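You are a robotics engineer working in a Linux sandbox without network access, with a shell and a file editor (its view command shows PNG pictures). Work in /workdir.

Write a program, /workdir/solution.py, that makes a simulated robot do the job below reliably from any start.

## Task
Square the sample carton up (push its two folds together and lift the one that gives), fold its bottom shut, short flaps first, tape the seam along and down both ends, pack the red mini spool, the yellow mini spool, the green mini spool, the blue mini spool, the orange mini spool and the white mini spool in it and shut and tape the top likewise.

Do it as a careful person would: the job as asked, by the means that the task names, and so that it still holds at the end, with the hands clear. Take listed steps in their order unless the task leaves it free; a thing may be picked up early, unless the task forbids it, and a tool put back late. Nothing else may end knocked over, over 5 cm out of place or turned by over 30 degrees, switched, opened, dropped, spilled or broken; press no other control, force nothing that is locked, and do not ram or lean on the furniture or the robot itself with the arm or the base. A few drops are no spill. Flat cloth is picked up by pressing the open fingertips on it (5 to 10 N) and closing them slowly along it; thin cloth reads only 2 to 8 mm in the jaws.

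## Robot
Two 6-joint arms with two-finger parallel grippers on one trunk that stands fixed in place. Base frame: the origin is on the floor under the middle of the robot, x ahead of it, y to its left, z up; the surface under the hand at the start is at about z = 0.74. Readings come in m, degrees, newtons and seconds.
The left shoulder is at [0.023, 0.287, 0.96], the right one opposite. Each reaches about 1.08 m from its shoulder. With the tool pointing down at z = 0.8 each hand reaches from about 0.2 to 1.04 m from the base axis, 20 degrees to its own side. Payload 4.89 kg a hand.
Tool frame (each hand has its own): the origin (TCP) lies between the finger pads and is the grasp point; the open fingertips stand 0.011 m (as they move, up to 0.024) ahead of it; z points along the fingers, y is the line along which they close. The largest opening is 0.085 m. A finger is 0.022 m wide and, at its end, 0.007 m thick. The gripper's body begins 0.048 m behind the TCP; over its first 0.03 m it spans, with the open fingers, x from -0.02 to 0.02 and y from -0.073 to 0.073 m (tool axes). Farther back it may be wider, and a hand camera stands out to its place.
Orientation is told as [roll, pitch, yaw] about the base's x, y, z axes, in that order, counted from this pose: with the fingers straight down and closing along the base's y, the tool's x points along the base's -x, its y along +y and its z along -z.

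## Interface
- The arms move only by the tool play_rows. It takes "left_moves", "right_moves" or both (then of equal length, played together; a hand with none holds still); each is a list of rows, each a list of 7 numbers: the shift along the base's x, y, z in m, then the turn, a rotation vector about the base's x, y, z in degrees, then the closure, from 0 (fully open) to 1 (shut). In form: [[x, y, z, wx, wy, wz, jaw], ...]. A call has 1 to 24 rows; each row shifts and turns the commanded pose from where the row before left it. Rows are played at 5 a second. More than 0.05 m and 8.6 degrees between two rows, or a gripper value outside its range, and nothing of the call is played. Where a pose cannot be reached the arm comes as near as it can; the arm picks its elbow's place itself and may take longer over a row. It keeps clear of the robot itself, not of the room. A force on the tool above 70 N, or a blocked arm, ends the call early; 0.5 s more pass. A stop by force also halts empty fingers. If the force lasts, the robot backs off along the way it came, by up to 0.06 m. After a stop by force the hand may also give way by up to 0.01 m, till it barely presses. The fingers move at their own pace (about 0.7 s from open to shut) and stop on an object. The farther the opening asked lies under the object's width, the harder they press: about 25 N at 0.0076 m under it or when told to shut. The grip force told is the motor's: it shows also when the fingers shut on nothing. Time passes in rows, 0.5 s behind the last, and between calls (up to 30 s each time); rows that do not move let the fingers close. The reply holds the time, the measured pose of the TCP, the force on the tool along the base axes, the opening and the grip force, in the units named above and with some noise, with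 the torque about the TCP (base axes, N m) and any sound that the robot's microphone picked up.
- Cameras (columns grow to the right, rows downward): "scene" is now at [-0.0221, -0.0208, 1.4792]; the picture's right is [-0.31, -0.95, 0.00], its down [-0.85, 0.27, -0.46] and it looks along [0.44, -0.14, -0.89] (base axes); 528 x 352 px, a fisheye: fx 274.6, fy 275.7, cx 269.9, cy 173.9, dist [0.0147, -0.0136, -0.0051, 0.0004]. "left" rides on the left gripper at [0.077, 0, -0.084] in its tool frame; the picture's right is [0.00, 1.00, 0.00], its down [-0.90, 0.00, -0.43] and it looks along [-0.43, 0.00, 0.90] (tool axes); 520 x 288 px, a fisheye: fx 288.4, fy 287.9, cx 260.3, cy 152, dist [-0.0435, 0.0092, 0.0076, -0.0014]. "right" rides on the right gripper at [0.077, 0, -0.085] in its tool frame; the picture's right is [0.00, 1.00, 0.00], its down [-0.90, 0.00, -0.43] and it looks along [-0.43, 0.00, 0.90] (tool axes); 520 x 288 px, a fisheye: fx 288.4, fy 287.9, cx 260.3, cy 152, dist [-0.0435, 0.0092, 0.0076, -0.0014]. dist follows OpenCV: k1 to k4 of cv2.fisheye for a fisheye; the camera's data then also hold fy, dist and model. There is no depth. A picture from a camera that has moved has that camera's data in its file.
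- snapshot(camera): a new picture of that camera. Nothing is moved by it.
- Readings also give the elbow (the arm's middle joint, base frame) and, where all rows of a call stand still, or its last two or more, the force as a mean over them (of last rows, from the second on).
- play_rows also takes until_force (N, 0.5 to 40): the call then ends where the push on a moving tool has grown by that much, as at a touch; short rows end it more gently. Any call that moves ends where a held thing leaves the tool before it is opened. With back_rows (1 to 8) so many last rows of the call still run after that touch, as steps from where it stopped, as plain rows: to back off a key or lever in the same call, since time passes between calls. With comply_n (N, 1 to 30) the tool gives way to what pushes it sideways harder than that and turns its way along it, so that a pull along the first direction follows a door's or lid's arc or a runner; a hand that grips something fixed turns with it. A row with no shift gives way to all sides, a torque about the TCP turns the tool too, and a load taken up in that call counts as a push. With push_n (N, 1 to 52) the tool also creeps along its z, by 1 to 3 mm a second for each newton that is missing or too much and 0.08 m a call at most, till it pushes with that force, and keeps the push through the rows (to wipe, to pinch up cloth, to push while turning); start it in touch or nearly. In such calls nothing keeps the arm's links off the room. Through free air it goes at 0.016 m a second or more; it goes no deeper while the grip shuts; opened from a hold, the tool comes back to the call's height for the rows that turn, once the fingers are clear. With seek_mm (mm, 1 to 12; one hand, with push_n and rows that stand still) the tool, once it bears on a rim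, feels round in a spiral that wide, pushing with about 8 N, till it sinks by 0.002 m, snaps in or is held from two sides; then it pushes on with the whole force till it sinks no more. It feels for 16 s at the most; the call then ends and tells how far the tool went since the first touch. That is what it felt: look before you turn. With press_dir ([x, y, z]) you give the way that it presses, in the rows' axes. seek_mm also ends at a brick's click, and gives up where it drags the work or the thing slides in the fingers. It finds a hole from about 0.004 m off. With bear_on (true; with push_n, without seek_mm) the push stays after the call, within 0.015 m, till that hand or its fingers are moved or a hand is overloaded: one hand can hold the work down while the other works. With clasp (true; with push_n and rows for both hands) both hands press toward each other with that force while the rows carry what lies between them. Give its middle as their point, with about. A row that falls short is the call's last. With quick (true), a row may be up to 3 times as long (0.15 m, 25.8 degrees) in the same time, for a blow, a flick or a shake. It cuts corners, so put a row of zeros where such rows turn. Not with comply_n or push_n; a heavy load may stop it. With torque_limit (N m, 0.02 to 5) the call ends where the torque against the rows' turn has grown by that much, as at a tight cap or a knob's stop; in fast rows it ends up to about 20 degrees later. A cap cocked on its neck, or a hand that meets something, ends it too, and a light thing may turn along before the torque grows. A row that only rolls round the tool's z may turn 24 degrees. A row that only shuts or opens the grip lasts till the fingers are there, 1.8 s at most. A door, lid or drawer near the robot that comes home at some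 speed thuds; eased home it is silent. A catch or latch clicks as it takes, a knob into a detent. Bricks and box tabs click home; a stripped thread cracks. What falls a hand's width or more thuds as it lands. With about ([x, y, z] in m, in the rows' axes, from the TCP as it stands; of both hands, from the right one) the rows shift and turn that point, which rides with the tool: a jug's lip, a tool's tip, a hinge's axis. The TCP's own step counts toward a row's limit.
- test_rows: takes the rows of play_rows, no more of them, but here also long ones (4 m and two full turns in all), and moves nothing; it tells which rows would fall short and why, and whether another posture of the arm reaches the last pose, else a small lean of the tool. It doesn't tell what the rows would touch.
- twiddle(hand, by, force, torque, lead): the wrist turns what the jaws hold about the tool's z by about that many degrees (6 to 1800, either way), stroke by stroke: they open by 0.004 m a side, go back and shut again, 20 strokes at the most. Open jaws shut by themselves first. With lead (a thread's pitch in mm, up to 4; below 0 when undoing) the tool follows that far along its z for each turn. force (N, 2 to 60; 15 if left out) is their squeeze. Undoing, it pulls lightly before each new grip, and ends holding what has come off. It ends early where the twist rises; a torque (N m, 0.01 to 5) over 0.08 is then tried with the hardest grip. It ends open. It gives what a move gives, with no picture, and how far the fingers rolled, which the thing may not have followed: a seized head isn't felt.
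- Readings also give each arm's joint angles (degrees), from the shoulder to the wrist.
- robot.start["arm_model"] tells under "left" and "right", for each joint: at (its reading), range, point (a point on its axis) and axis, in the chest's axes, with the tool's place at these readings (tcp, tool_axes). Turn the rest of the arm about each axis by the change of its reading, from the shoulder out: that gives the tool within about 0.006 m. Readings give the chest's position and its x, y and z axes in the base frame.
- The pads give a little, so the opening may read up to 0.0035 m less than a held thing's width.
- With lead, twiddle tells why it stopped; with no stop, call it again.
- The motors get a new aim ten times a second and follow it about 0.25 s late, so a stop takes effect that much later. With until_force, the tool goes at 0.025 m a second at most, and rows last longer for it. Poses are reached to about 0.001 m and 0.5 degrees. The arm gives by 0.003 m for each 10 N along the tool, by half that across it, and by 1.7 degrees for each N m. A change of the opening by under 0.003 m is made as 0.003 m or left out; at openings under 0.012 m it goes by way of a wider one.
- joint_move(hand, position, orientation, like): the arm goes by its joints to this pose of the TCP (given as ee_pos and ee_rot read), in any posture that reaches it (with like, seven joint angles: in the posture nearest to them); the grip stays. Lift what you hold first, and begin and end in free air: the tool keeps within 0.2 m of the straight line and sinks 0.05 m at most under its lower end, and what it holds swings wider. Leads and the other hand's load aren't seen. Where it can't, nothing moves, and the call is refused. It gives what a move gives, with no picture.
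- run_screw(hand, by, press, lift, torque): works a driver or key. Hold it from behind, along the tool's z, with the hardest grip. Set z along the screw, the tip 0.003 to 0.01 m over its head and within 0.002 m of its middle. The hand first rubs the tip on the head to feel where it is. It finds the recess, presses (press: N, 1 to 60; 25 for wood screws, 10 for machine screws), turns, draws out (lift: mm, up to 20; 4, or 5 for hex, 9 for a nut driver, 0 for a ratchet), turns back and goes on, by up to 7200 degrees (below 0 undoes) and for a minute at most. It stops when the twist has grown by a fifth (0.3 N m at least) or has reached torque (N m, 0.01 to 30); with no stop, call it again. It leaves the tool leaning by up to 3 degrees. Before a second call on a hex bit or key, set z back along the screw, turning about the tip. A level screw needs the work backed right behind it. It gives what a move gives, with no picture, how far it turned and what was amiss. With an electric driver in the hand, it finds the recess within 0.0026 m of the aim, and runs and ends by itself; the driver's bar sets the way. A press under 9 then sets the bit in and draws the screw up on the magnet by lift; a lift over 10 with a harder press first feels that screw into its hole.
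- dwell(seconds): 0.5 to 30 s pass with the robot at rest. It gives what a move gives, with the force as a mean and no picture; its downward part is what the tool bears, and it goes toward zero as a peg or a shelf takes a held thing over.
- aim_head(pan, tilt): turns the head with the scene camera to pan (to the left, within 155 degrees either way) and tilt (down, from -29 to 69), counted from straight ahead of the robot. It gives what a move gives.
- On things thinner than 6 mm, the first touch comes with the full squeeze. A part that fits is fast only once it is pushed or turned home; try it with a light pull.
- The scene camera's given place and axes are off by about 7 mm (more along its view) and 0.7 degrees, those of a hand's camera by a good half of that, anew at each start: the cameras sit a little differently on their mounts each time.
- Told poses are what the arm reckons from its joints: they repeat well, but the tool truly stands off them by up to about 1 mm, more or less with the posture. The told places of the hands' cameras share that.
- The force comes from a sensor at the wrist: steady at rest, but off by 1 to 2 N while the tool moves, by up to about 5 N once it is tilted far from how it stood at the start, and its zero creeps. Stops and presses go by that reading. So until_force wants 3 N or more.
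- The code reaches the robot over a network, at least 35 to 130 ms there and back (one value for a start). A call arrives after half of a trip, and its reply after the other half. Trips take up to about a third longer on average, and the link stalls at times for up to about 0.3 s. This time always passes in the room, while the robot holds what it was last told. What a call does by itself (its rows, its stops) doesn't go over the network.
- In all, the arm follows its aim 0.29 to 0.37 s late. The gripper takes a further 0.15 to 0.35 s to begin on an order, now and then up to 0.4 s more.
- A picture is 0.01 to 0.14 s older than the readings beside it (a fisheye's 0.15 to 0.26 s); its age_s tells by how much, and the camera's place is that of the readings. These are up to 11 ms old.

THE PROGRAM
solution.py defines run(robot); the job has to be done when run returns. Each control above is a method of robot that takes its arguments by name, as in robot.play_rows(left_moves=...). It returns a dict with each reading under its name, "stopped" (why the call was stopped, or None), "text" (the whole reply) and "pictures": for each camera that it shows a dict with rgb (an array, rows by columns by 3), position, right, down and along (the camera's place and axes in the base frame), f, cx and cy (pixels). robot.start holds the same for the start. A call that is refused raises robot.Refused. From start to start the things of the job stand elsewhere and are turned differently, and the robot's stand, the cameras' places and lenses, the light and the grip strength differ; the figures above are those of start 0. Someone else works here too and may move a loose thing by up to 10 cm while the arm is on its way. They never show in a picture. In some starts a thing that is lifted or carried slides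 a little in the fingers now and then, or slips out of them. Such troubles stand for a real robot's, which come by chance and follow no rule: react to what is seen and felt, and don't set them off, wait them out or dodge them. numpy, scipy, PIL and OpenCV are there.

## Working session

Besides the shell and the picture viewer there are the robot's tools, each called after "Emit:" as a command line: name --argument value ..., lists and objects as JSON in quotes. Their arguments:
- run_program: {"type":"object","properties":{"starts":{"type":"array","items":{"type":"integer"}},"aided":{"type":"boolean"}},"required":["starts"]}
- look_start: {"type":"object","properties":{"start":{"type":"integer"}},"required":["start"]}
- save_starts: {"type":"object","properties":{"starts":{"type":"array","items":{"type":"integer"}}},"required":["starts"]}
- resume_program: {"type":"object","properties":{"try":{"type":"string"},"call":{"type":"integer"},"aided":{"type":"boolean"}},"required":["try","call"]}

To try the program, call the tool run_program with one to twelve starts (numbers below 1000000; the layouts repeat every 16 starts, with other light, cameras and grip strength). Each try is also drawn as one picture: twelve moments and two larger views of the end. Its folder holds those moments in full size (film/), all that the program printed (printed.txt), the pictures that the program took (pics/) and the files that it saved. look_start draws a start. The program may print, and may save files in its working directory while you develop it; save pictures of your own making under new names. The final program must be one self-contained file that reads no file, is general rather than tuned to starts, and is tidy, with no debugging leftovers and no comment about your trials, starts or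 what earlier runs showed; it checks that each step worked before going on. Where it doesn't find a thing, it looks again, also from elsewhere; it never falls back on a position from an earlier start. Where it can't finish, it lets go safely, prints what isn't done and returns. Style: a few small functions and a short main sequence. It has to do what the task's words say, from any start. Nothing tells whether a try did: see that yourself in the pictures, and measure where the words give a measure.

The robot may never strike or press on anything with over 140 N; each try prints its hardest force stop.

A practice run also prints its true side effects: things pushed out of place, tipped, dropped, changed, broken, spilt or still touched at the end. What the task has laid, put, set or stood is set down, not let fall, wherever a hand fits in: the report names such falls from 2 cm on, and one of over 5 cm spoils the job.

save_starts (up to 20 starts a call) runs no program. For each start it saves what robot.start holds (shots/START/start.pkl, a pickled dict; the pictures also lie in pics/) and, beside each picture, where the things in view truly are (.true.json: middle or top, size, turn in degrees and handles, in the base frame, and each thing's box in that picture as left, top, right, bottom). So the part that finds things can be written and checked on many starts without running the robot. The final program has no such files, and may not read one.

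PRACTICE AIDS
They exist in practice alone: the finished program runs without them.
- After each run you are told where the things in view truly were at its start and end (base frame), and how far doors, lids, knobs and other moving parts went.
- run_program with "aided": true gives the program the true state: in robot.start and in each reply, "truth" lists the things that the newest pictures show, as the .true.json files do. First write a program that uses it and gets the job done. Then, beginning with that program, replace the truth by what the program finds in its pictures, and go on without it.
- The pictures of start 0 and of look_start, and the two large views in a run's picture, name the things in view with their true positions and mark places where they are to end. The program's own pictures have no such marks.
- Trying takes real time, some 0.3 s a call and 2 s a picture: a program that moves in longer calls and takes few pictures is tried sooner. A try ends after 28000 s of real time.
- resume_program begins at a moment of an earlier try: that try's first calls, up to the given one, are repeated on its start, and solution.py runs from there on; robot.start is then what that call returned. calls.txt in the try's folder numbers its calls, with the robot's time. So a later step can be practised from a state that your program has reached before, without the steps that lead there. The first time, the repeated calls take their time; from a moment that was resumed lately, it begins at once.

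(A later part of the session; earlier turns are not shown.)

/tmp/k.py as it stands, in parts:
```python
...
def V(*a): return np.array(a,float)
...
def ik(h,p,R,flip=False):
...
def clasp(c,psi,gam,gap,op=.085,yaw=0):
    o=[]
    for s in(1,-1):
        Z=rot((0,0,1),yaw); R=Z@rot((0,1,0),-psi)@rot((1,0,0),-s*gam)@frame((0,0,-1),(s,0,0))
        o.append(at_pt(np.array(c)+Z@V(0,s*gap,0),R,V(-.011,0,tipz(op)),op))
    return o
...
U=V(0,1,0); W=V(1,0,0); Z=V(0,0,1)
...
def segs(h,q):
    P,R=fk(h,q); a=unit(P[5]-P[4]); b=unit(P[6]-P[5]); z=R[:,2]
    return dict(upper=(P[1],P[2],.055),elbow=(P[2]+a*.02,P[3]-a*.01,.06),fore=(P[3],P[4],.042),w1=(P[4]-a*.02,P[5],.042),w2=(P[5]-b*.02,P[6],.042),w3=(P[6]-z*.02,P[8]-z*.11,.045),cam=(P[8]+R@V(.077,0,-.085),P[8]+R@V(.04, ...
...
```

```bash
cd /workdir
cat dev/e5.py dev/e5b.py dev/e6.py; dev/lg 1 1 >/dev/null; for r in 014 015 016; do cat runs/${r}_start8/log.txt | sed 's/  */ /g; s/\[ /[/g; s/ \]/]/g; s/ M \[.*//' | cut -c1-130; done
```

```text
def run(robot):
    b=Bot(robot)
    robot.aim_head(pan=-14,tilt=45)
    X=0.725; Y=-0.215; T=0.74
    RL=frame((0,0,-1),(1,0,0)); RR=frame((0,0,-1),(-1,0,0))
    E=V(-.011,0,.0187)
    B=V(X,Y-.12,.7435)
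    def P(a,c,sq,tl,tr_,dz=0):
        A=B+.24*V(0,np.cos(np.radians(a)),np.sin(np.radians(a))); C=B+.17*V(0,-np.cos(np.radians(c)),np.sin(np.radians(c))); d=unit(C-A)
        return at_pt(A+d*sq+V(0,0,dz),rot((1,0,0),-tl)@RL,E,.06),at_pt(C-d*sq+V(0,0,dz),rot((1,0,0),tr_)@RR,E,.06)
    def go(ws,**k): ps=[P(*w) for w in ws]; b.move(left=[p[0] for p in ps],right=[p[1] for p in ps],**k)
    go([(0,2,-.015,6,10,.15)]); go([(0,2,-.015,6,10,0)],speed=.02); go([(0,2,0,6,10)],speed=.005)
    go([(0,1.4,.018,6,10)],speed=.003)
    go([(0,6,.018,6,10)],speed=.002); b.snap('right','a0')
    go([(0,c,s,6,10) for c,s in((12,.009),(16,.006),(22,.004),(30,.002))],speed=.005)
    go([(0,c,.001,6+(c-30)*.6,10+(c-30)*.6) for c in range(35,66,5)],speed=.01)
    go([(a,65,.001,27+a*.2,31+a*.2) for a in range(4,65,4)],speed=.02); b.snap('scene','a1')
    go([(64*t,105-40*t,.001,30+10*t,44) for t in np.linspace(1,0,17)[1:]],speed=.02); b.snap('scene','a2')
    go([(0,c,0,30,44) for c in range(100,69,-5)],speed=.01)
    go([(0,70,-.02,30,44,.01)],speed=.01); b.snap('scene','a3')
def run(robot):
    b=Bot(robot)
    X=0.725; Y=-0.215; T=0.74
    RL=frame((0,0,-1),(1,0,0)); RR=frame((0,0,-1),(-1,0,0))
    E=V(-.011,0,.0187)
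    B=V(X,Y-.12,.7435)
    def P(a,c,sq,tl,tr_,dz=0):
        A=B+.24*V(0,np.cos(np.radians(a)),np.sin(np.radians(a))); C=B+.17*V(0,-np.cos(np.radians(c)),np.sin(np.radians(c))); d=unit(C-A)
        return at_pt(A+d*sq+V(0,0,dz),rot((1,0,0),-tl)@RL,E,.06),at_pt(C-d*sq+V(0,0,dz),rot((1,0,0),tr_)@RR,E,.06)
    def go(ws,**k): ps=[P(*w) for w in ws]; b.move(left=[p[0] for p in ps],right=[p[1] for p in ps],**k)
    go([(0,c,.001,6,10+(c-30)*.6) for c in range(35,61,5)],speed=.01)
    up=[(a,60+a*.25,.001,min(6+a*2,40),28+a*.2) for a in range(3,76,3)]
    go(up[:18],speed=.02); b.snap('scene','a1')
    go(up[18:24],speed=.02); b.snap('scene','a2')
    for a,c in((54,78),(36,84),(24,86),(15,85),(8,82),(5,75),(4,66),(3,57)):
        go([(a,c,.001,min(6+a*4,40),42)],speed=.02,turn=2); b.snap('scene',f'b{100-a}')
def run(robot):
    b=Bot(robot)
    c=V(.725,-.23,.828); g=50
    both(b,[clasp(c+V(0,0,.02),0,g,.165)]); both(b,[clasp(c,55,g,.15)])
    both(b,[clasp(c,55,g,.1215)],speed=.005); b.snap('scene','a0')
    both(b,[clasp(c+V(0,0,.03),55,g,.1215)],speed=.01)
    both(b,[clasp(V(.725-.05*a/90,-.23,.765+.089*np.cos(np.radians(a))+.137*np.sin(np.radians(a))),55-a,g,.1215) for a in range(5,91,5)]); b.snap('scene','a1')
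    c=V(.675,-.23,.8765)
    both(b,[clasp(c,-35,g,.1215)],speed=.005)
    both(b,[clasp(c,-35,g,.15)],speed=.005); b.snap('scene','a2')
l 4.5 [0.7251 -0.067 0.9104] e [0.1 0.1 -0.3] [0.2 0.2 -0.2] F [-0.6, -0.3, 0.6]
r 4.5 [0.7247 -0.5337 0.9159] e [-0.3 0.3 -0.3] [0.1 -0.1 -0.] F [0.4, -1.2, 0.4]
l 7.0 [0.7258 -0.0669 0.7604] e [0.8 0.2 -0.3] [0.1 0.1 -0.1] F [-0.3, -0.1, 0.7]
r 7.0 [0.7248 -0.5339 0.7655] e [-0.2 0.1 -0.7] [-0. -0.1 -0.1] F [0.4, -1.3, 0.2]
l 8.6 [0.7257 -0.0818 0.7606] e [0.7 0.3 -0.3] [0.1 0.1 -0.1] F [0.1, 0.0, 0.1]
r 8.6 [0.725 -0.5192 0.7653] e [0. -0.2 -0.6] [-0. -0.1 -0.1] F [0.6, -1.4, 0.1]
l 10.8 [0.7286 -0.0834 0.7608] e [3.6 16.7 -0.3] [2.1 0.4 -0.2] F [-2.6, 44.5, 5.5]
r 10.8 [0.7257 -0.5178 0.7658] e [0.7 -16.8 1.8] [-2.2 -0.2 -0.3] F [0.1, -45.6, 0.6]
l 13.1 [0.7287 -0.0833 0.7608] e [3.7 16.8 -0.9] [2.2 0.4 -0.2] F [-0.7, 44.1, 3.5]
r 13.1 [0.7253 -0.5165 0.7798] e [0.3 -16.3 2.8] [-2.2 -0.3 -0.4] F [0.3, -44.9, 3.1]
 # a0 Kw=173 lw=7 rw=7 carton[0.727, -0.215, 0.742] y-90.0 t0 pe gun[0.738, -0.638, 0.769] y5.0 t0 lbf=0 rbf=-0 ltf=0 rtf=-0
l 17.2 [0.7256 -0.0814 0.7601] e [0.6 2.7 -1.3] [0.4 -0. -0.2] F [-0.2, 5.6, -0.6]
r 17.2 [0.7251 -0.4966 0.8441] e [0.1 -2.2 -0.5] [-0.3 -0.2 -0.2] F [0.1, -7.5, 0.9]
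l 20.8 [0.7262 -0.0751 0.7609] e [1.2 2.5 5.3] [0.3 0.1 -0.1] F [-1.8, 7.8, 9.6]
r 20.8 [0.7246 -0.4262 0.9083] e [-0.4 -1.2 0.8] [-0. -0.3 -0.2] F [0.6, -5.6, 2.2]
STOP stopped in row 8 (left hand): the held thing left the tool; the commanded pose is now the 
l 23.5 [0.7251 -0.1102 0.8768] e [0. 0. 0.] [0. 0. 0.] F [-0.6, 0.2, -2.6]
r 23.5 [0.7249 -0.427 0.9065] e [0. 0. 0.] [0. 0. 0.] F [1.5, -4.7, 0.4]
 # a1 Kw=84 lw=96 rw=96 carton[0.725, -0.231, 0.804] y-90.0 t32 Kbf=0 lbf=0 rbf=-0 ltf=0 rtf=-0
l 28.6 [0.7263 -0.0758 0.7609] e [1.3 1.1 6.1] [-0.6 0.1 -0.3] F [-1.8, 2.7, 12.7]
r 28.6 [0.7244 -0.3116 0.9138] e [-0.6 -0.5 0.9] [0. -0.3 -0.2] F [1.2, -6.3, 1.2]
 # a2 Kw=61 lw=119 rw=119 carton[0.725, -0.25, 0.75] y-90.0 t4 Kbf=0 lbf=0 rbf=0 ltf=0 rtf=0
l 32.4 [0.7262 -0.0759 0.761] e [1.2 0.2 6.8] [-0.1 0.1 -0.3] F [-1.5, -1.1, 13.8]
r 32.4 [0.7241 -0.4135 0.9087] e [-0.9 0.5 -0.4] [0. -0.3 -0.2] F [1.5, -3.3, 0.6]
STOP stopped in row 3 (left hand): the held thing left the tool; the commanded pose is now the 
l 34.1 [0.7258 -0.0613 0.7613] e [0. 0. 0.] [0. 0. 0.] F [-0.9, -1.2, 0.5]
r 34.1 [0.7243 -0.431 0.9284] e [0. 0. 0.] [0. 0. 0.] F [1.1, -3.0, 0.6]
 # a3 Kw=109 lw=71 rw=71 carton[0.725, -0.249, 0.742] y-90.0 t0 Kbf=0 lbf=0 rbf=0 ltf=0 rtf=0
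state from /workdir/runs/014_start8/state.pkl
l 20.4 [0.7251 -0.0817 0.7601] e [0.1 1.3 -1.3] [0.3 0.1 -0.1] F [0.0, 3.8, -1.5]
r 20.4 [0.7249 -0.4394 0.9029] e [-0.1 -1.8 1.2] [-0.2 -0.1 -0.1] F [0.4, -6.5, 2.5]
l 24.9 [0.7255 -0.1741 0.9448] e [0.5 0.4 0.] [0.3 -0. -0.1] F [-1.2, 0.8, -1.9]
r 24.9 [0.7247 -0.4029 0.9138] e [-0.3 -0.3 -0.5] [-0. -0.1 -0.2] F [1.9, -4.6, 0.6]
 # a1 Kw=52 lw=128 rw=128 carton[0.725, -0.263, 0.839] y-90.0 t55 Kbf=0 lbf=0 rbf=-0 ltf=0 rtf=-0
l 27.8 [0.7293 -0.2279 0.9938] e [4.3 13.4 15.3] [-0.4 -0.2 -0.3] F [-5.1, 36.8, 21.2]
r 27.8 [0.7243 -0.4032 0.909] e [-0.7 -13. -7.7] [-1.9 0.6 -1.4] F [5.9, -40.3, -17.9]
 # a2 Kw=45 lw=135 rw=135 carton[0.728, -0.261, 0.879] y-97.0 t79 Kbf=0 lbf=0 rbf=-0 ltf=0 rtf=-0
STOP stopped in row 4 (left hand): the held thing left the tool; the comman
l 30.6 [0.7255 -0.1743 0.9457] e [0.5 0.2 0.9] [0.1 -0.1 -0.] F [-0.3, 0.4, -0.8]
r 30.6 [0.7248 -0.3904 0.9163] e [-0.2 -0.4 -0.2] [-0.1 0.1 -0.] F [1.3, -4.4, -0.1]
 # b46 Kw=47 lw=133 rw=133 carton[0.725, -0.262, 0.84] y-90.0 t55 Kbf=0 lbf=0 rbf=-0 ltf=0 rtf=-0
l 32.4 [0.7258 -0.1198 0.8931] e [0.8 1.6 1.1] [-0. -0.1 -0.] F [-0.6, 3.2, 0.7]
r 32.4 [0.725 -0.3725 0.9201] e [0. -0. 1.1] [-0. -0.1 -0.1] F [1.6, -4.3, 2.9]
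 # b64 Kw=59 lw=121 rw=121 carton[0.725, -0.235, 0.814] y-90.0 t37 Kbf=0 lbf=0 rbf=-0 ltf=0 rtf=-0
l 33.9 [0.7252 -0.0957 0.8481] e [0.2 0.6 -0.6] [0.1 -0.1 -0.] F [-0.7, -0.7, -2.2]
r 33.9 [0.725 -0.3666 0.9187] e [0. -0. -0.6] [0. 0.1 0.] F [1.4, -3.6, 0.1]
 # b76 Kw=68 lw=112 rw=112 carton[0.725, -0.225, 0.792] y-90.0 t25 Kbf=0 lbf=0 rbf=-0 Ktf=0 ltf=0
l 35.2 [0.7249 -0.083 0.8131] e [-0.1 0.6 -0.2] [-0. -0.1 -0.] F [-1.1, -1.1, -2.2]
r 35.2 [0.725 -0.3692 0.9191] e [0. 0.4 0.1] [0. 0.1 0.] F [1.4, -3.1, 0.4]
 # b85 Kw=78 lw=102 rw=102 carton[0.725, -0.22, 0.774] y-90.0 t15 lbf=0 rbf=-0 Ktf=0 ltf=0 ftf=0
l 36.6 [0.7251 -0.0779 0.7856] e [0.1 0.1 0.3] [-0.2 0.1 -0.1] F [-0.7, -1.0, -1.7]
r 36.6 [0.7252 -0.3779 0.9181] e [0.2 0.6 0.2] [0. 0.1 -0.] F [1.1, -2.7, 0.1]
 # b92 Kw=87 lw=93 rw=93 carton[0.725, -0.218, 0.76] y-90.0 t9 lbf=0 rbf=-0 fbf=0 ltf=0 ftf=0
l 39.0 [0.7251 -0.0786 0.7768] e [0.1 0.1 -0.1] [-0.2 -0.1 -0.2] F [-0.7, -1.1, -1.2]
r 39.0 [0.7248 -0.3985 0.9139] e [-0.2 0.3 0.1] [0. 0.1 0.] F [1.6, -2.8, 0.0]
 # b95 Kw=98 lw=82 rw=82 carton[0.725, -0.218, 0.742] y-90.0 t0 lbf=0 rbf=-0 fbf=0 ltf=0 ftf=0
l 40.3 [0.7248 -0.0794 0.7745] e [-0.2 -0.1 0.6] [-0.2 -0.2 -0.1] F [-0.6, -0.9, -0.5]
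r 40.3 [0.7249 -0.4236 0.9052] e [-0.1 0.3 0.3] [0. 0.1 -0.] F [1.2, -2.5, 0.3]
 # b96 Kw=98 lw=82 rw=82 carton[0.725, -0.218, 0.742] y-90.0 t0 lbf=0 rbf=-0 fbf=0 ltf=0 ftf=0
l 41.7 [0.7252 -0.0802 0.7712] e [0.2 -0.2 0.4] [-0.2 0.2 -0.2] F [-0.3, -0.3, -0.1]
r 41.7 [0.7251 -0.4471 0.8927] e [0.1 0.2 0.5] [0. 0.1 -0.] F [1.1, -3.2, 0.0]
 # b97 Kw=98 lw=82 rw=82 carton[0.725, -0.218, 0.742] y-90.0 t0 lbf=0 rbf=-0 fbf=0 ltf=0 ftf=0
state from /workdir/runs/015_start8/state.pkl
l 43.5 [0.7249 -0.0499 0.8466] e [-0.1 -0. 0.3] [0.1 -0.1 -0.] F [-1.0, -1.7, -2.7]
r 43.5 [0.7249 -0.41 0.8468] e [-0.1 0.1 0.5] [0. -0.2 0.2] F [1.2, -3.5, 0.5]
l 45.9 [0.7265 -0.0658 0.8271] e [0.1 -0.9 0.1] [-0. 0. 0.] F [-1.3, -2.5, -4.9]
r 45.9 [0.7266 -0.3948 0.8271] e [0.2 0.3 0.1] [-0. 0.2 -0.] F [0.9, -4.2, -0.4]
l 47.9 [0.7271 -0.0916 0.8272] e [0.7 1.8 0.2] [0. 0.1 -0.] F [-1.9, 4.4, -4.6]
r 47.9 [0.7269 -0.369 0.8276] e [0.5 -2.4 0.6] [0.1 0.1 -0.1] F [1.3, -11.6, 0.4]
 # a0 Kw=90 lw=90 rw=90 carton[0.725, -0.23, 0.742] y-90.0 t0 Kbf=0 lbf=0 rbf=-0 fbf=0 Ktf=0 ltf=0 rtf=-0 ftf=0
l 49.7 [0.7264 -0.0916 0.8561] e [0. 1.8 -0.9] [0. 0.1 0.1] F [-1.2, 4.5, -6.0]
r 49.7 [0.7266 -0.3686 0.857] e [0.2 -2. -0.] [-0. 0.2 -0.] F [1.0, -10.9, -1.9]
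l 54.1 [0.6751 -0.0919 0.9005] e [1.1 1.5 -0.1] [0. 0.1 -0.2] F [-1.4, 6.4, -1.0]
r 54.1 [0.6749 -0.369 0.9003] e [0.9 -2.4 -0.3] [-0.3 0.1 -0.2] F [0.8, -9.7, 0.4]
 # a1 Kw=91 lw=89 rw=89 carton[0.589, -0.229, 0.902] y-90.0 t91 lbf=0 rbf=-0 Ktf=0 ltf=0 rtf=-0 ftf=0
l 56.2 [0.6746 -0.0915 0.8754] e [0.6 1.9 0.3] [0. -0.1 -0.1] F [-1.2, 5.4, -0.7]
r 56.2 [0.6746 -0.3687 0.876] e [0.6 -2.1 0.9] [-0.2 -0. -0.2] F [0.2, -8.6, 3.5]
l 58.2 [0.6744 -0.0654 0.8755] e [0.4 -0.5 0.4] [-0. 0.1 -0.1] F [-1.1, -0.5, -0.8]
r 58.2 [0.6739 -0.3949 0.8748] e [-0.1 0.2 -0.3] [-0.2 0.1 -0.3] F [1.2, -2.8, 1.2]
 # a2 Kw=90 lw=90 rw=90 carton[0.588, -0.23, 0.876] y-90.0 t90 lbf=0 rbf=-0 Ktf=1 ltf=0 rtf=-0 ftf=0
```

```bash
cd /tmp; python3 - <<'E'
from k import *
def low(h,w):
    q=ik(h,w[0],w[1])
    if q is None: return None
    S=segs(h,q); o=min((min(s[0][2],s[1][2])-s[2],n,np.round((s[0] if s[0][2]<s[1][2] else s[1])[:2],2).tolist()) for n,s in S.items() if n!='link')
    return np.round(q).astype(int).tolist(),round(float(o[0]),3),o[1],o[2]
for c,yaw in((V(.68,-.225,.828),0),(V(.74,-.16,.828),0),(V(.8,-.16,.828),0),(V(.75,-.16,.828),-15),(V(.75,-.16,.828),15)):
  for gam,psi in((50,55),(50,45),(45,45),(50,-45)):
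    w=clasp(c+(Z*.05 if psi<0 else 0),psi,gam,.1215,yaw=yaw); print(c[:2],yaw,gam,psi,low('left',w[0]),low('right',w[1]))
for c in(V(.68,-.225,.9),V(.75,-.15,.9),V(.75,-.15,.7946)):
  for gam,psi in((35,0),(35,20),(35,35),(50,45)):
    w=clasp(c,psi,gam,.15,yaw=55); print(c,gam,psi,low('left',w[0]),low('right',w[1]))
E
```

```text
[ 0.68  -0.225] 0 50 55 ([20, 59, 96, 219, 57, -76], 0.766, 'w2', [0.5, 0.12]) ([-30, 43, 122, 176, 22, -139], 0.805, 'cam', [0.68, -0.48])
[ 0.68  -0.225] 0 50 45 ([19, 56, 96, 208, 55, -73], 0.795, 'w2', [0.51, 0.12]) ([-29, 38, 120, 162, 27, -138], 0.804, 'cam', [0.68, -0.48])
[ 0.68  -0.225] 0 45 45 ([21, 54, 98, 207, 61, -73], 0.808, 'w2', [0.5, 0.11]) ([-28, 38, 122, 172, 31, -130], 0.812, 'cam', [0.68, -0.48])
[ 0.68  -0.225] 0 50 -45 ([14, 54, 61, 87, 31, -70], 0.854, 'cam', [0.68, 0.03]) ([-20, 49, 67, 59, 56, -107], 0.854, 'cam', [0.68, -0.48])
[ 0.74 -0.16] 0 50 55 ([12, 60, 93, 214, 50, -81], 0.769, 'w2', [0.56, 0.17]) ([-20, 50, 111, 192, 26, -117], 0.805, 'cam', [0.74, -0.41])
[ 0.74 -0.16] 0 50 45 ([12, 56, 93, 203, 49, -79], 0.799, 'w2', [0.56, 0.18]) ([-20, 45, 110, 176, 29, -119], 0.804, 'cam', [0.74, -0.41])
[ 0.74 -0.16] 0 45 45 ([14, 55, 95, 202, 55, -78], 0.812, 'w2', [0.55, 0.16]) ([-19, 44, 112, 183, 34, -114], 0.812, 'cam', [0.74, -0.41])
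[ 0.74 -0.16] 0 50 -45 ([9, 60, 49, 73, 34, -79], 0.854, 'cam', [0.74, 0.09]) ([-14, 56, 54, 55, 51, -103], 0.854, 'cam', [0.74, -0.41])
[ 0.8  -0.16] 0 50 55 ([11, 63, 82, 206, 50, -82], 0.769, 'w2', [0.62, 0.17]) ([-18, 54, 99, 188, 27, -114], 0.805, 'cam', [0.8, -0.41])
[ 0.8  -0.16] 0 50 45 ([11, 61, 82, 195, 48, -80], 0.8, 'w2', [0.62, 0.18]) ([-18, 50, 99, 173, 30, -116], 0.804, 'cam', [0.8, -0.41])
[ 0.8  -0.16] 0 45 45 ([12, 59, 84, 194, 54, -79], 0.812, 'cam', [0.8, 0.09]) ([-17, 49, 101, 178, 35, -111], 0.812, 'cam', [0.8, -0.41])
[ 0.8  -0.16] 0 50 -45 ([8, 73, 22, 59, 35, -80], 0.854, 'cam', [0.8, 0.09]) ([-13, 68, 30, 44, 50, -102], 0.854, 'cam', [0.8, -0.41])
[ 0.75 -0.16] -15 50 55 ([9, 63, 80, 193, 35, -96], 0.782, 'w2', [0.64, 0.2]) ([-18, 52, 118, 222, 37, -93], 0.779, 'w2', [0.48, -0.42])
[ 0.75 -0.16] -15 50 45 ([9, 60, 80, 179, 36, -97], 0.804, 'cam', [0.82, 0.08]) ([-18, 47, 118, 208, 38, -94], 0.804, 'cam', [0.69, -0.4])
[ 0.75 -0.16] -15 45 45 ([10, 58, 82, 181, 42, -95], 0.812, 'cam', [0.81, 0.08]) ([-16, 45, 120, 209, 44, -91], 0.812, 'cam', [0.68, -0.4])
[ 0.75 -0.16] -15 50 -45 None ([-17, 45, 76, 74, 42, -92], 0.854, 'cam', [0.68, -0.4])
[ 0.75 -0.16] 15 50 55 ([18, 58, 99, 224, 69, -70], 0.764, 'w2', [0.5, 0.13]) ([-19, 49, 96, 147, 22, -151], 0.805, 'cam', [0.82, -0.4])
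[ 0.75 -0.16] 15 50 45 ([17, 55, 99, 215, 66, -66], 0.791, 'w2', [0.5, 0.14]) ([-18, 47, 94, 136, 27, -148], 0.804, 'cam', [0.82, -0.4])
[ 0.75 -0.16] 15 45 45 ([19, 53, 100, 212, 72, -65], 0.805, 'w2', [0.49, 0.13]) ([-18, 46, 97, 147, 30, -140], 0.812, 'cam', [0.81, -0.4])
[ 0.75 -0.16] 15 50 -45 ([8, 49, 76, 111, 28, -53], 0.854, 'cam', [0.68, 0.08]) None
[ 0.68  -0.225  0.9  ] 35 0 ([39, 32, 103, 170, 92, 3], 0.905, 'upper', [-0.03, 0.31]) ([-8, 64, 25, 57, 75, -157], 0.905, 'upper', [0.08, -0.28])
[ 0.68  -0.225  0.9  ] 35 20 ([45, 35, 99, 168, 112, -3], 0.905, 'upper', [-0.04, 0.32]) ([-12, 54, 46, 72, 61, -171], 0.905, 'upper', [0.09, -0.28])
[ 0.68  -0.225  0.9  ] 35 35 ([50, 39, 96, 168, 127, -8], 0.903, 'cam', [0.44, -0.08]) ([-15, 51, 55, 77, 50, 178], 0.903, 'cam', [0.9, -0.4])
[ 0.68  -0.225  0.9  ] 50 45 ([50, 46, 100, 200, 130, -27], 0.87, 'w2', [0.29, -0.06]) ([-15, 66, 31, 45, 47, 156], 0.876, 'cam', [0.91, -0.38])
[ 0.75 -0.15  0.9 ] 35 0 ([29, 31, 104, 170, 86, -5], 0.905, 'upper', [-0.01, 0.3]) None
[ 0.75 -0.15  0.9 ] 35 20 ([36, 34, 102, 173, 107, -11], 0.905, 'upper', [-0.02, 0.31]) None
[ 0.75 -0.15  0.9 ] 35 35 ([40, 38, 100, 176, 121, -17], 0.903, 'cam', [0.51, -0.0]) ([-9, 64, 32, 71, 48, -175], 0.903, 'cam', [0.97, -0.32])
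[ 0.75 -0.15  0.9 ] 50 45 ([40, 45, 104, 207, 121, -35], 0.865, 'w2', [0.35, 0.0]) None
[ 0.75   -0.15    0.7946] 35 0 ([29, 43, 105, 183, 86, -5], 0.802, 'cam', [0.52, 0.01]) None
[ 0.75   -0.15    0.7946] 35 20 ([36, 46, 103, 185, 107, -11], 0.801, 'cam', [0.52, 0.0]) ([-6, 75, 21, 71, 58, -165], 0.801, 'cam', [0.97, -0.32])
[ 0.75   -0.15    0.7946] 35 35 ([40, 50, 100, 188, 121, -17], 0.797, 'cam', [0.51, -0.0]) ([-9, 69, 38, 82, 48, -175], 0.797, 'cam', [0.97, -0.32])
[ 0.75   -0.15    0.7946] 50 45 ([40, 58, 101, 217, 121, -35], 0.76, 'w2', [0.35, 0.0]) None
```

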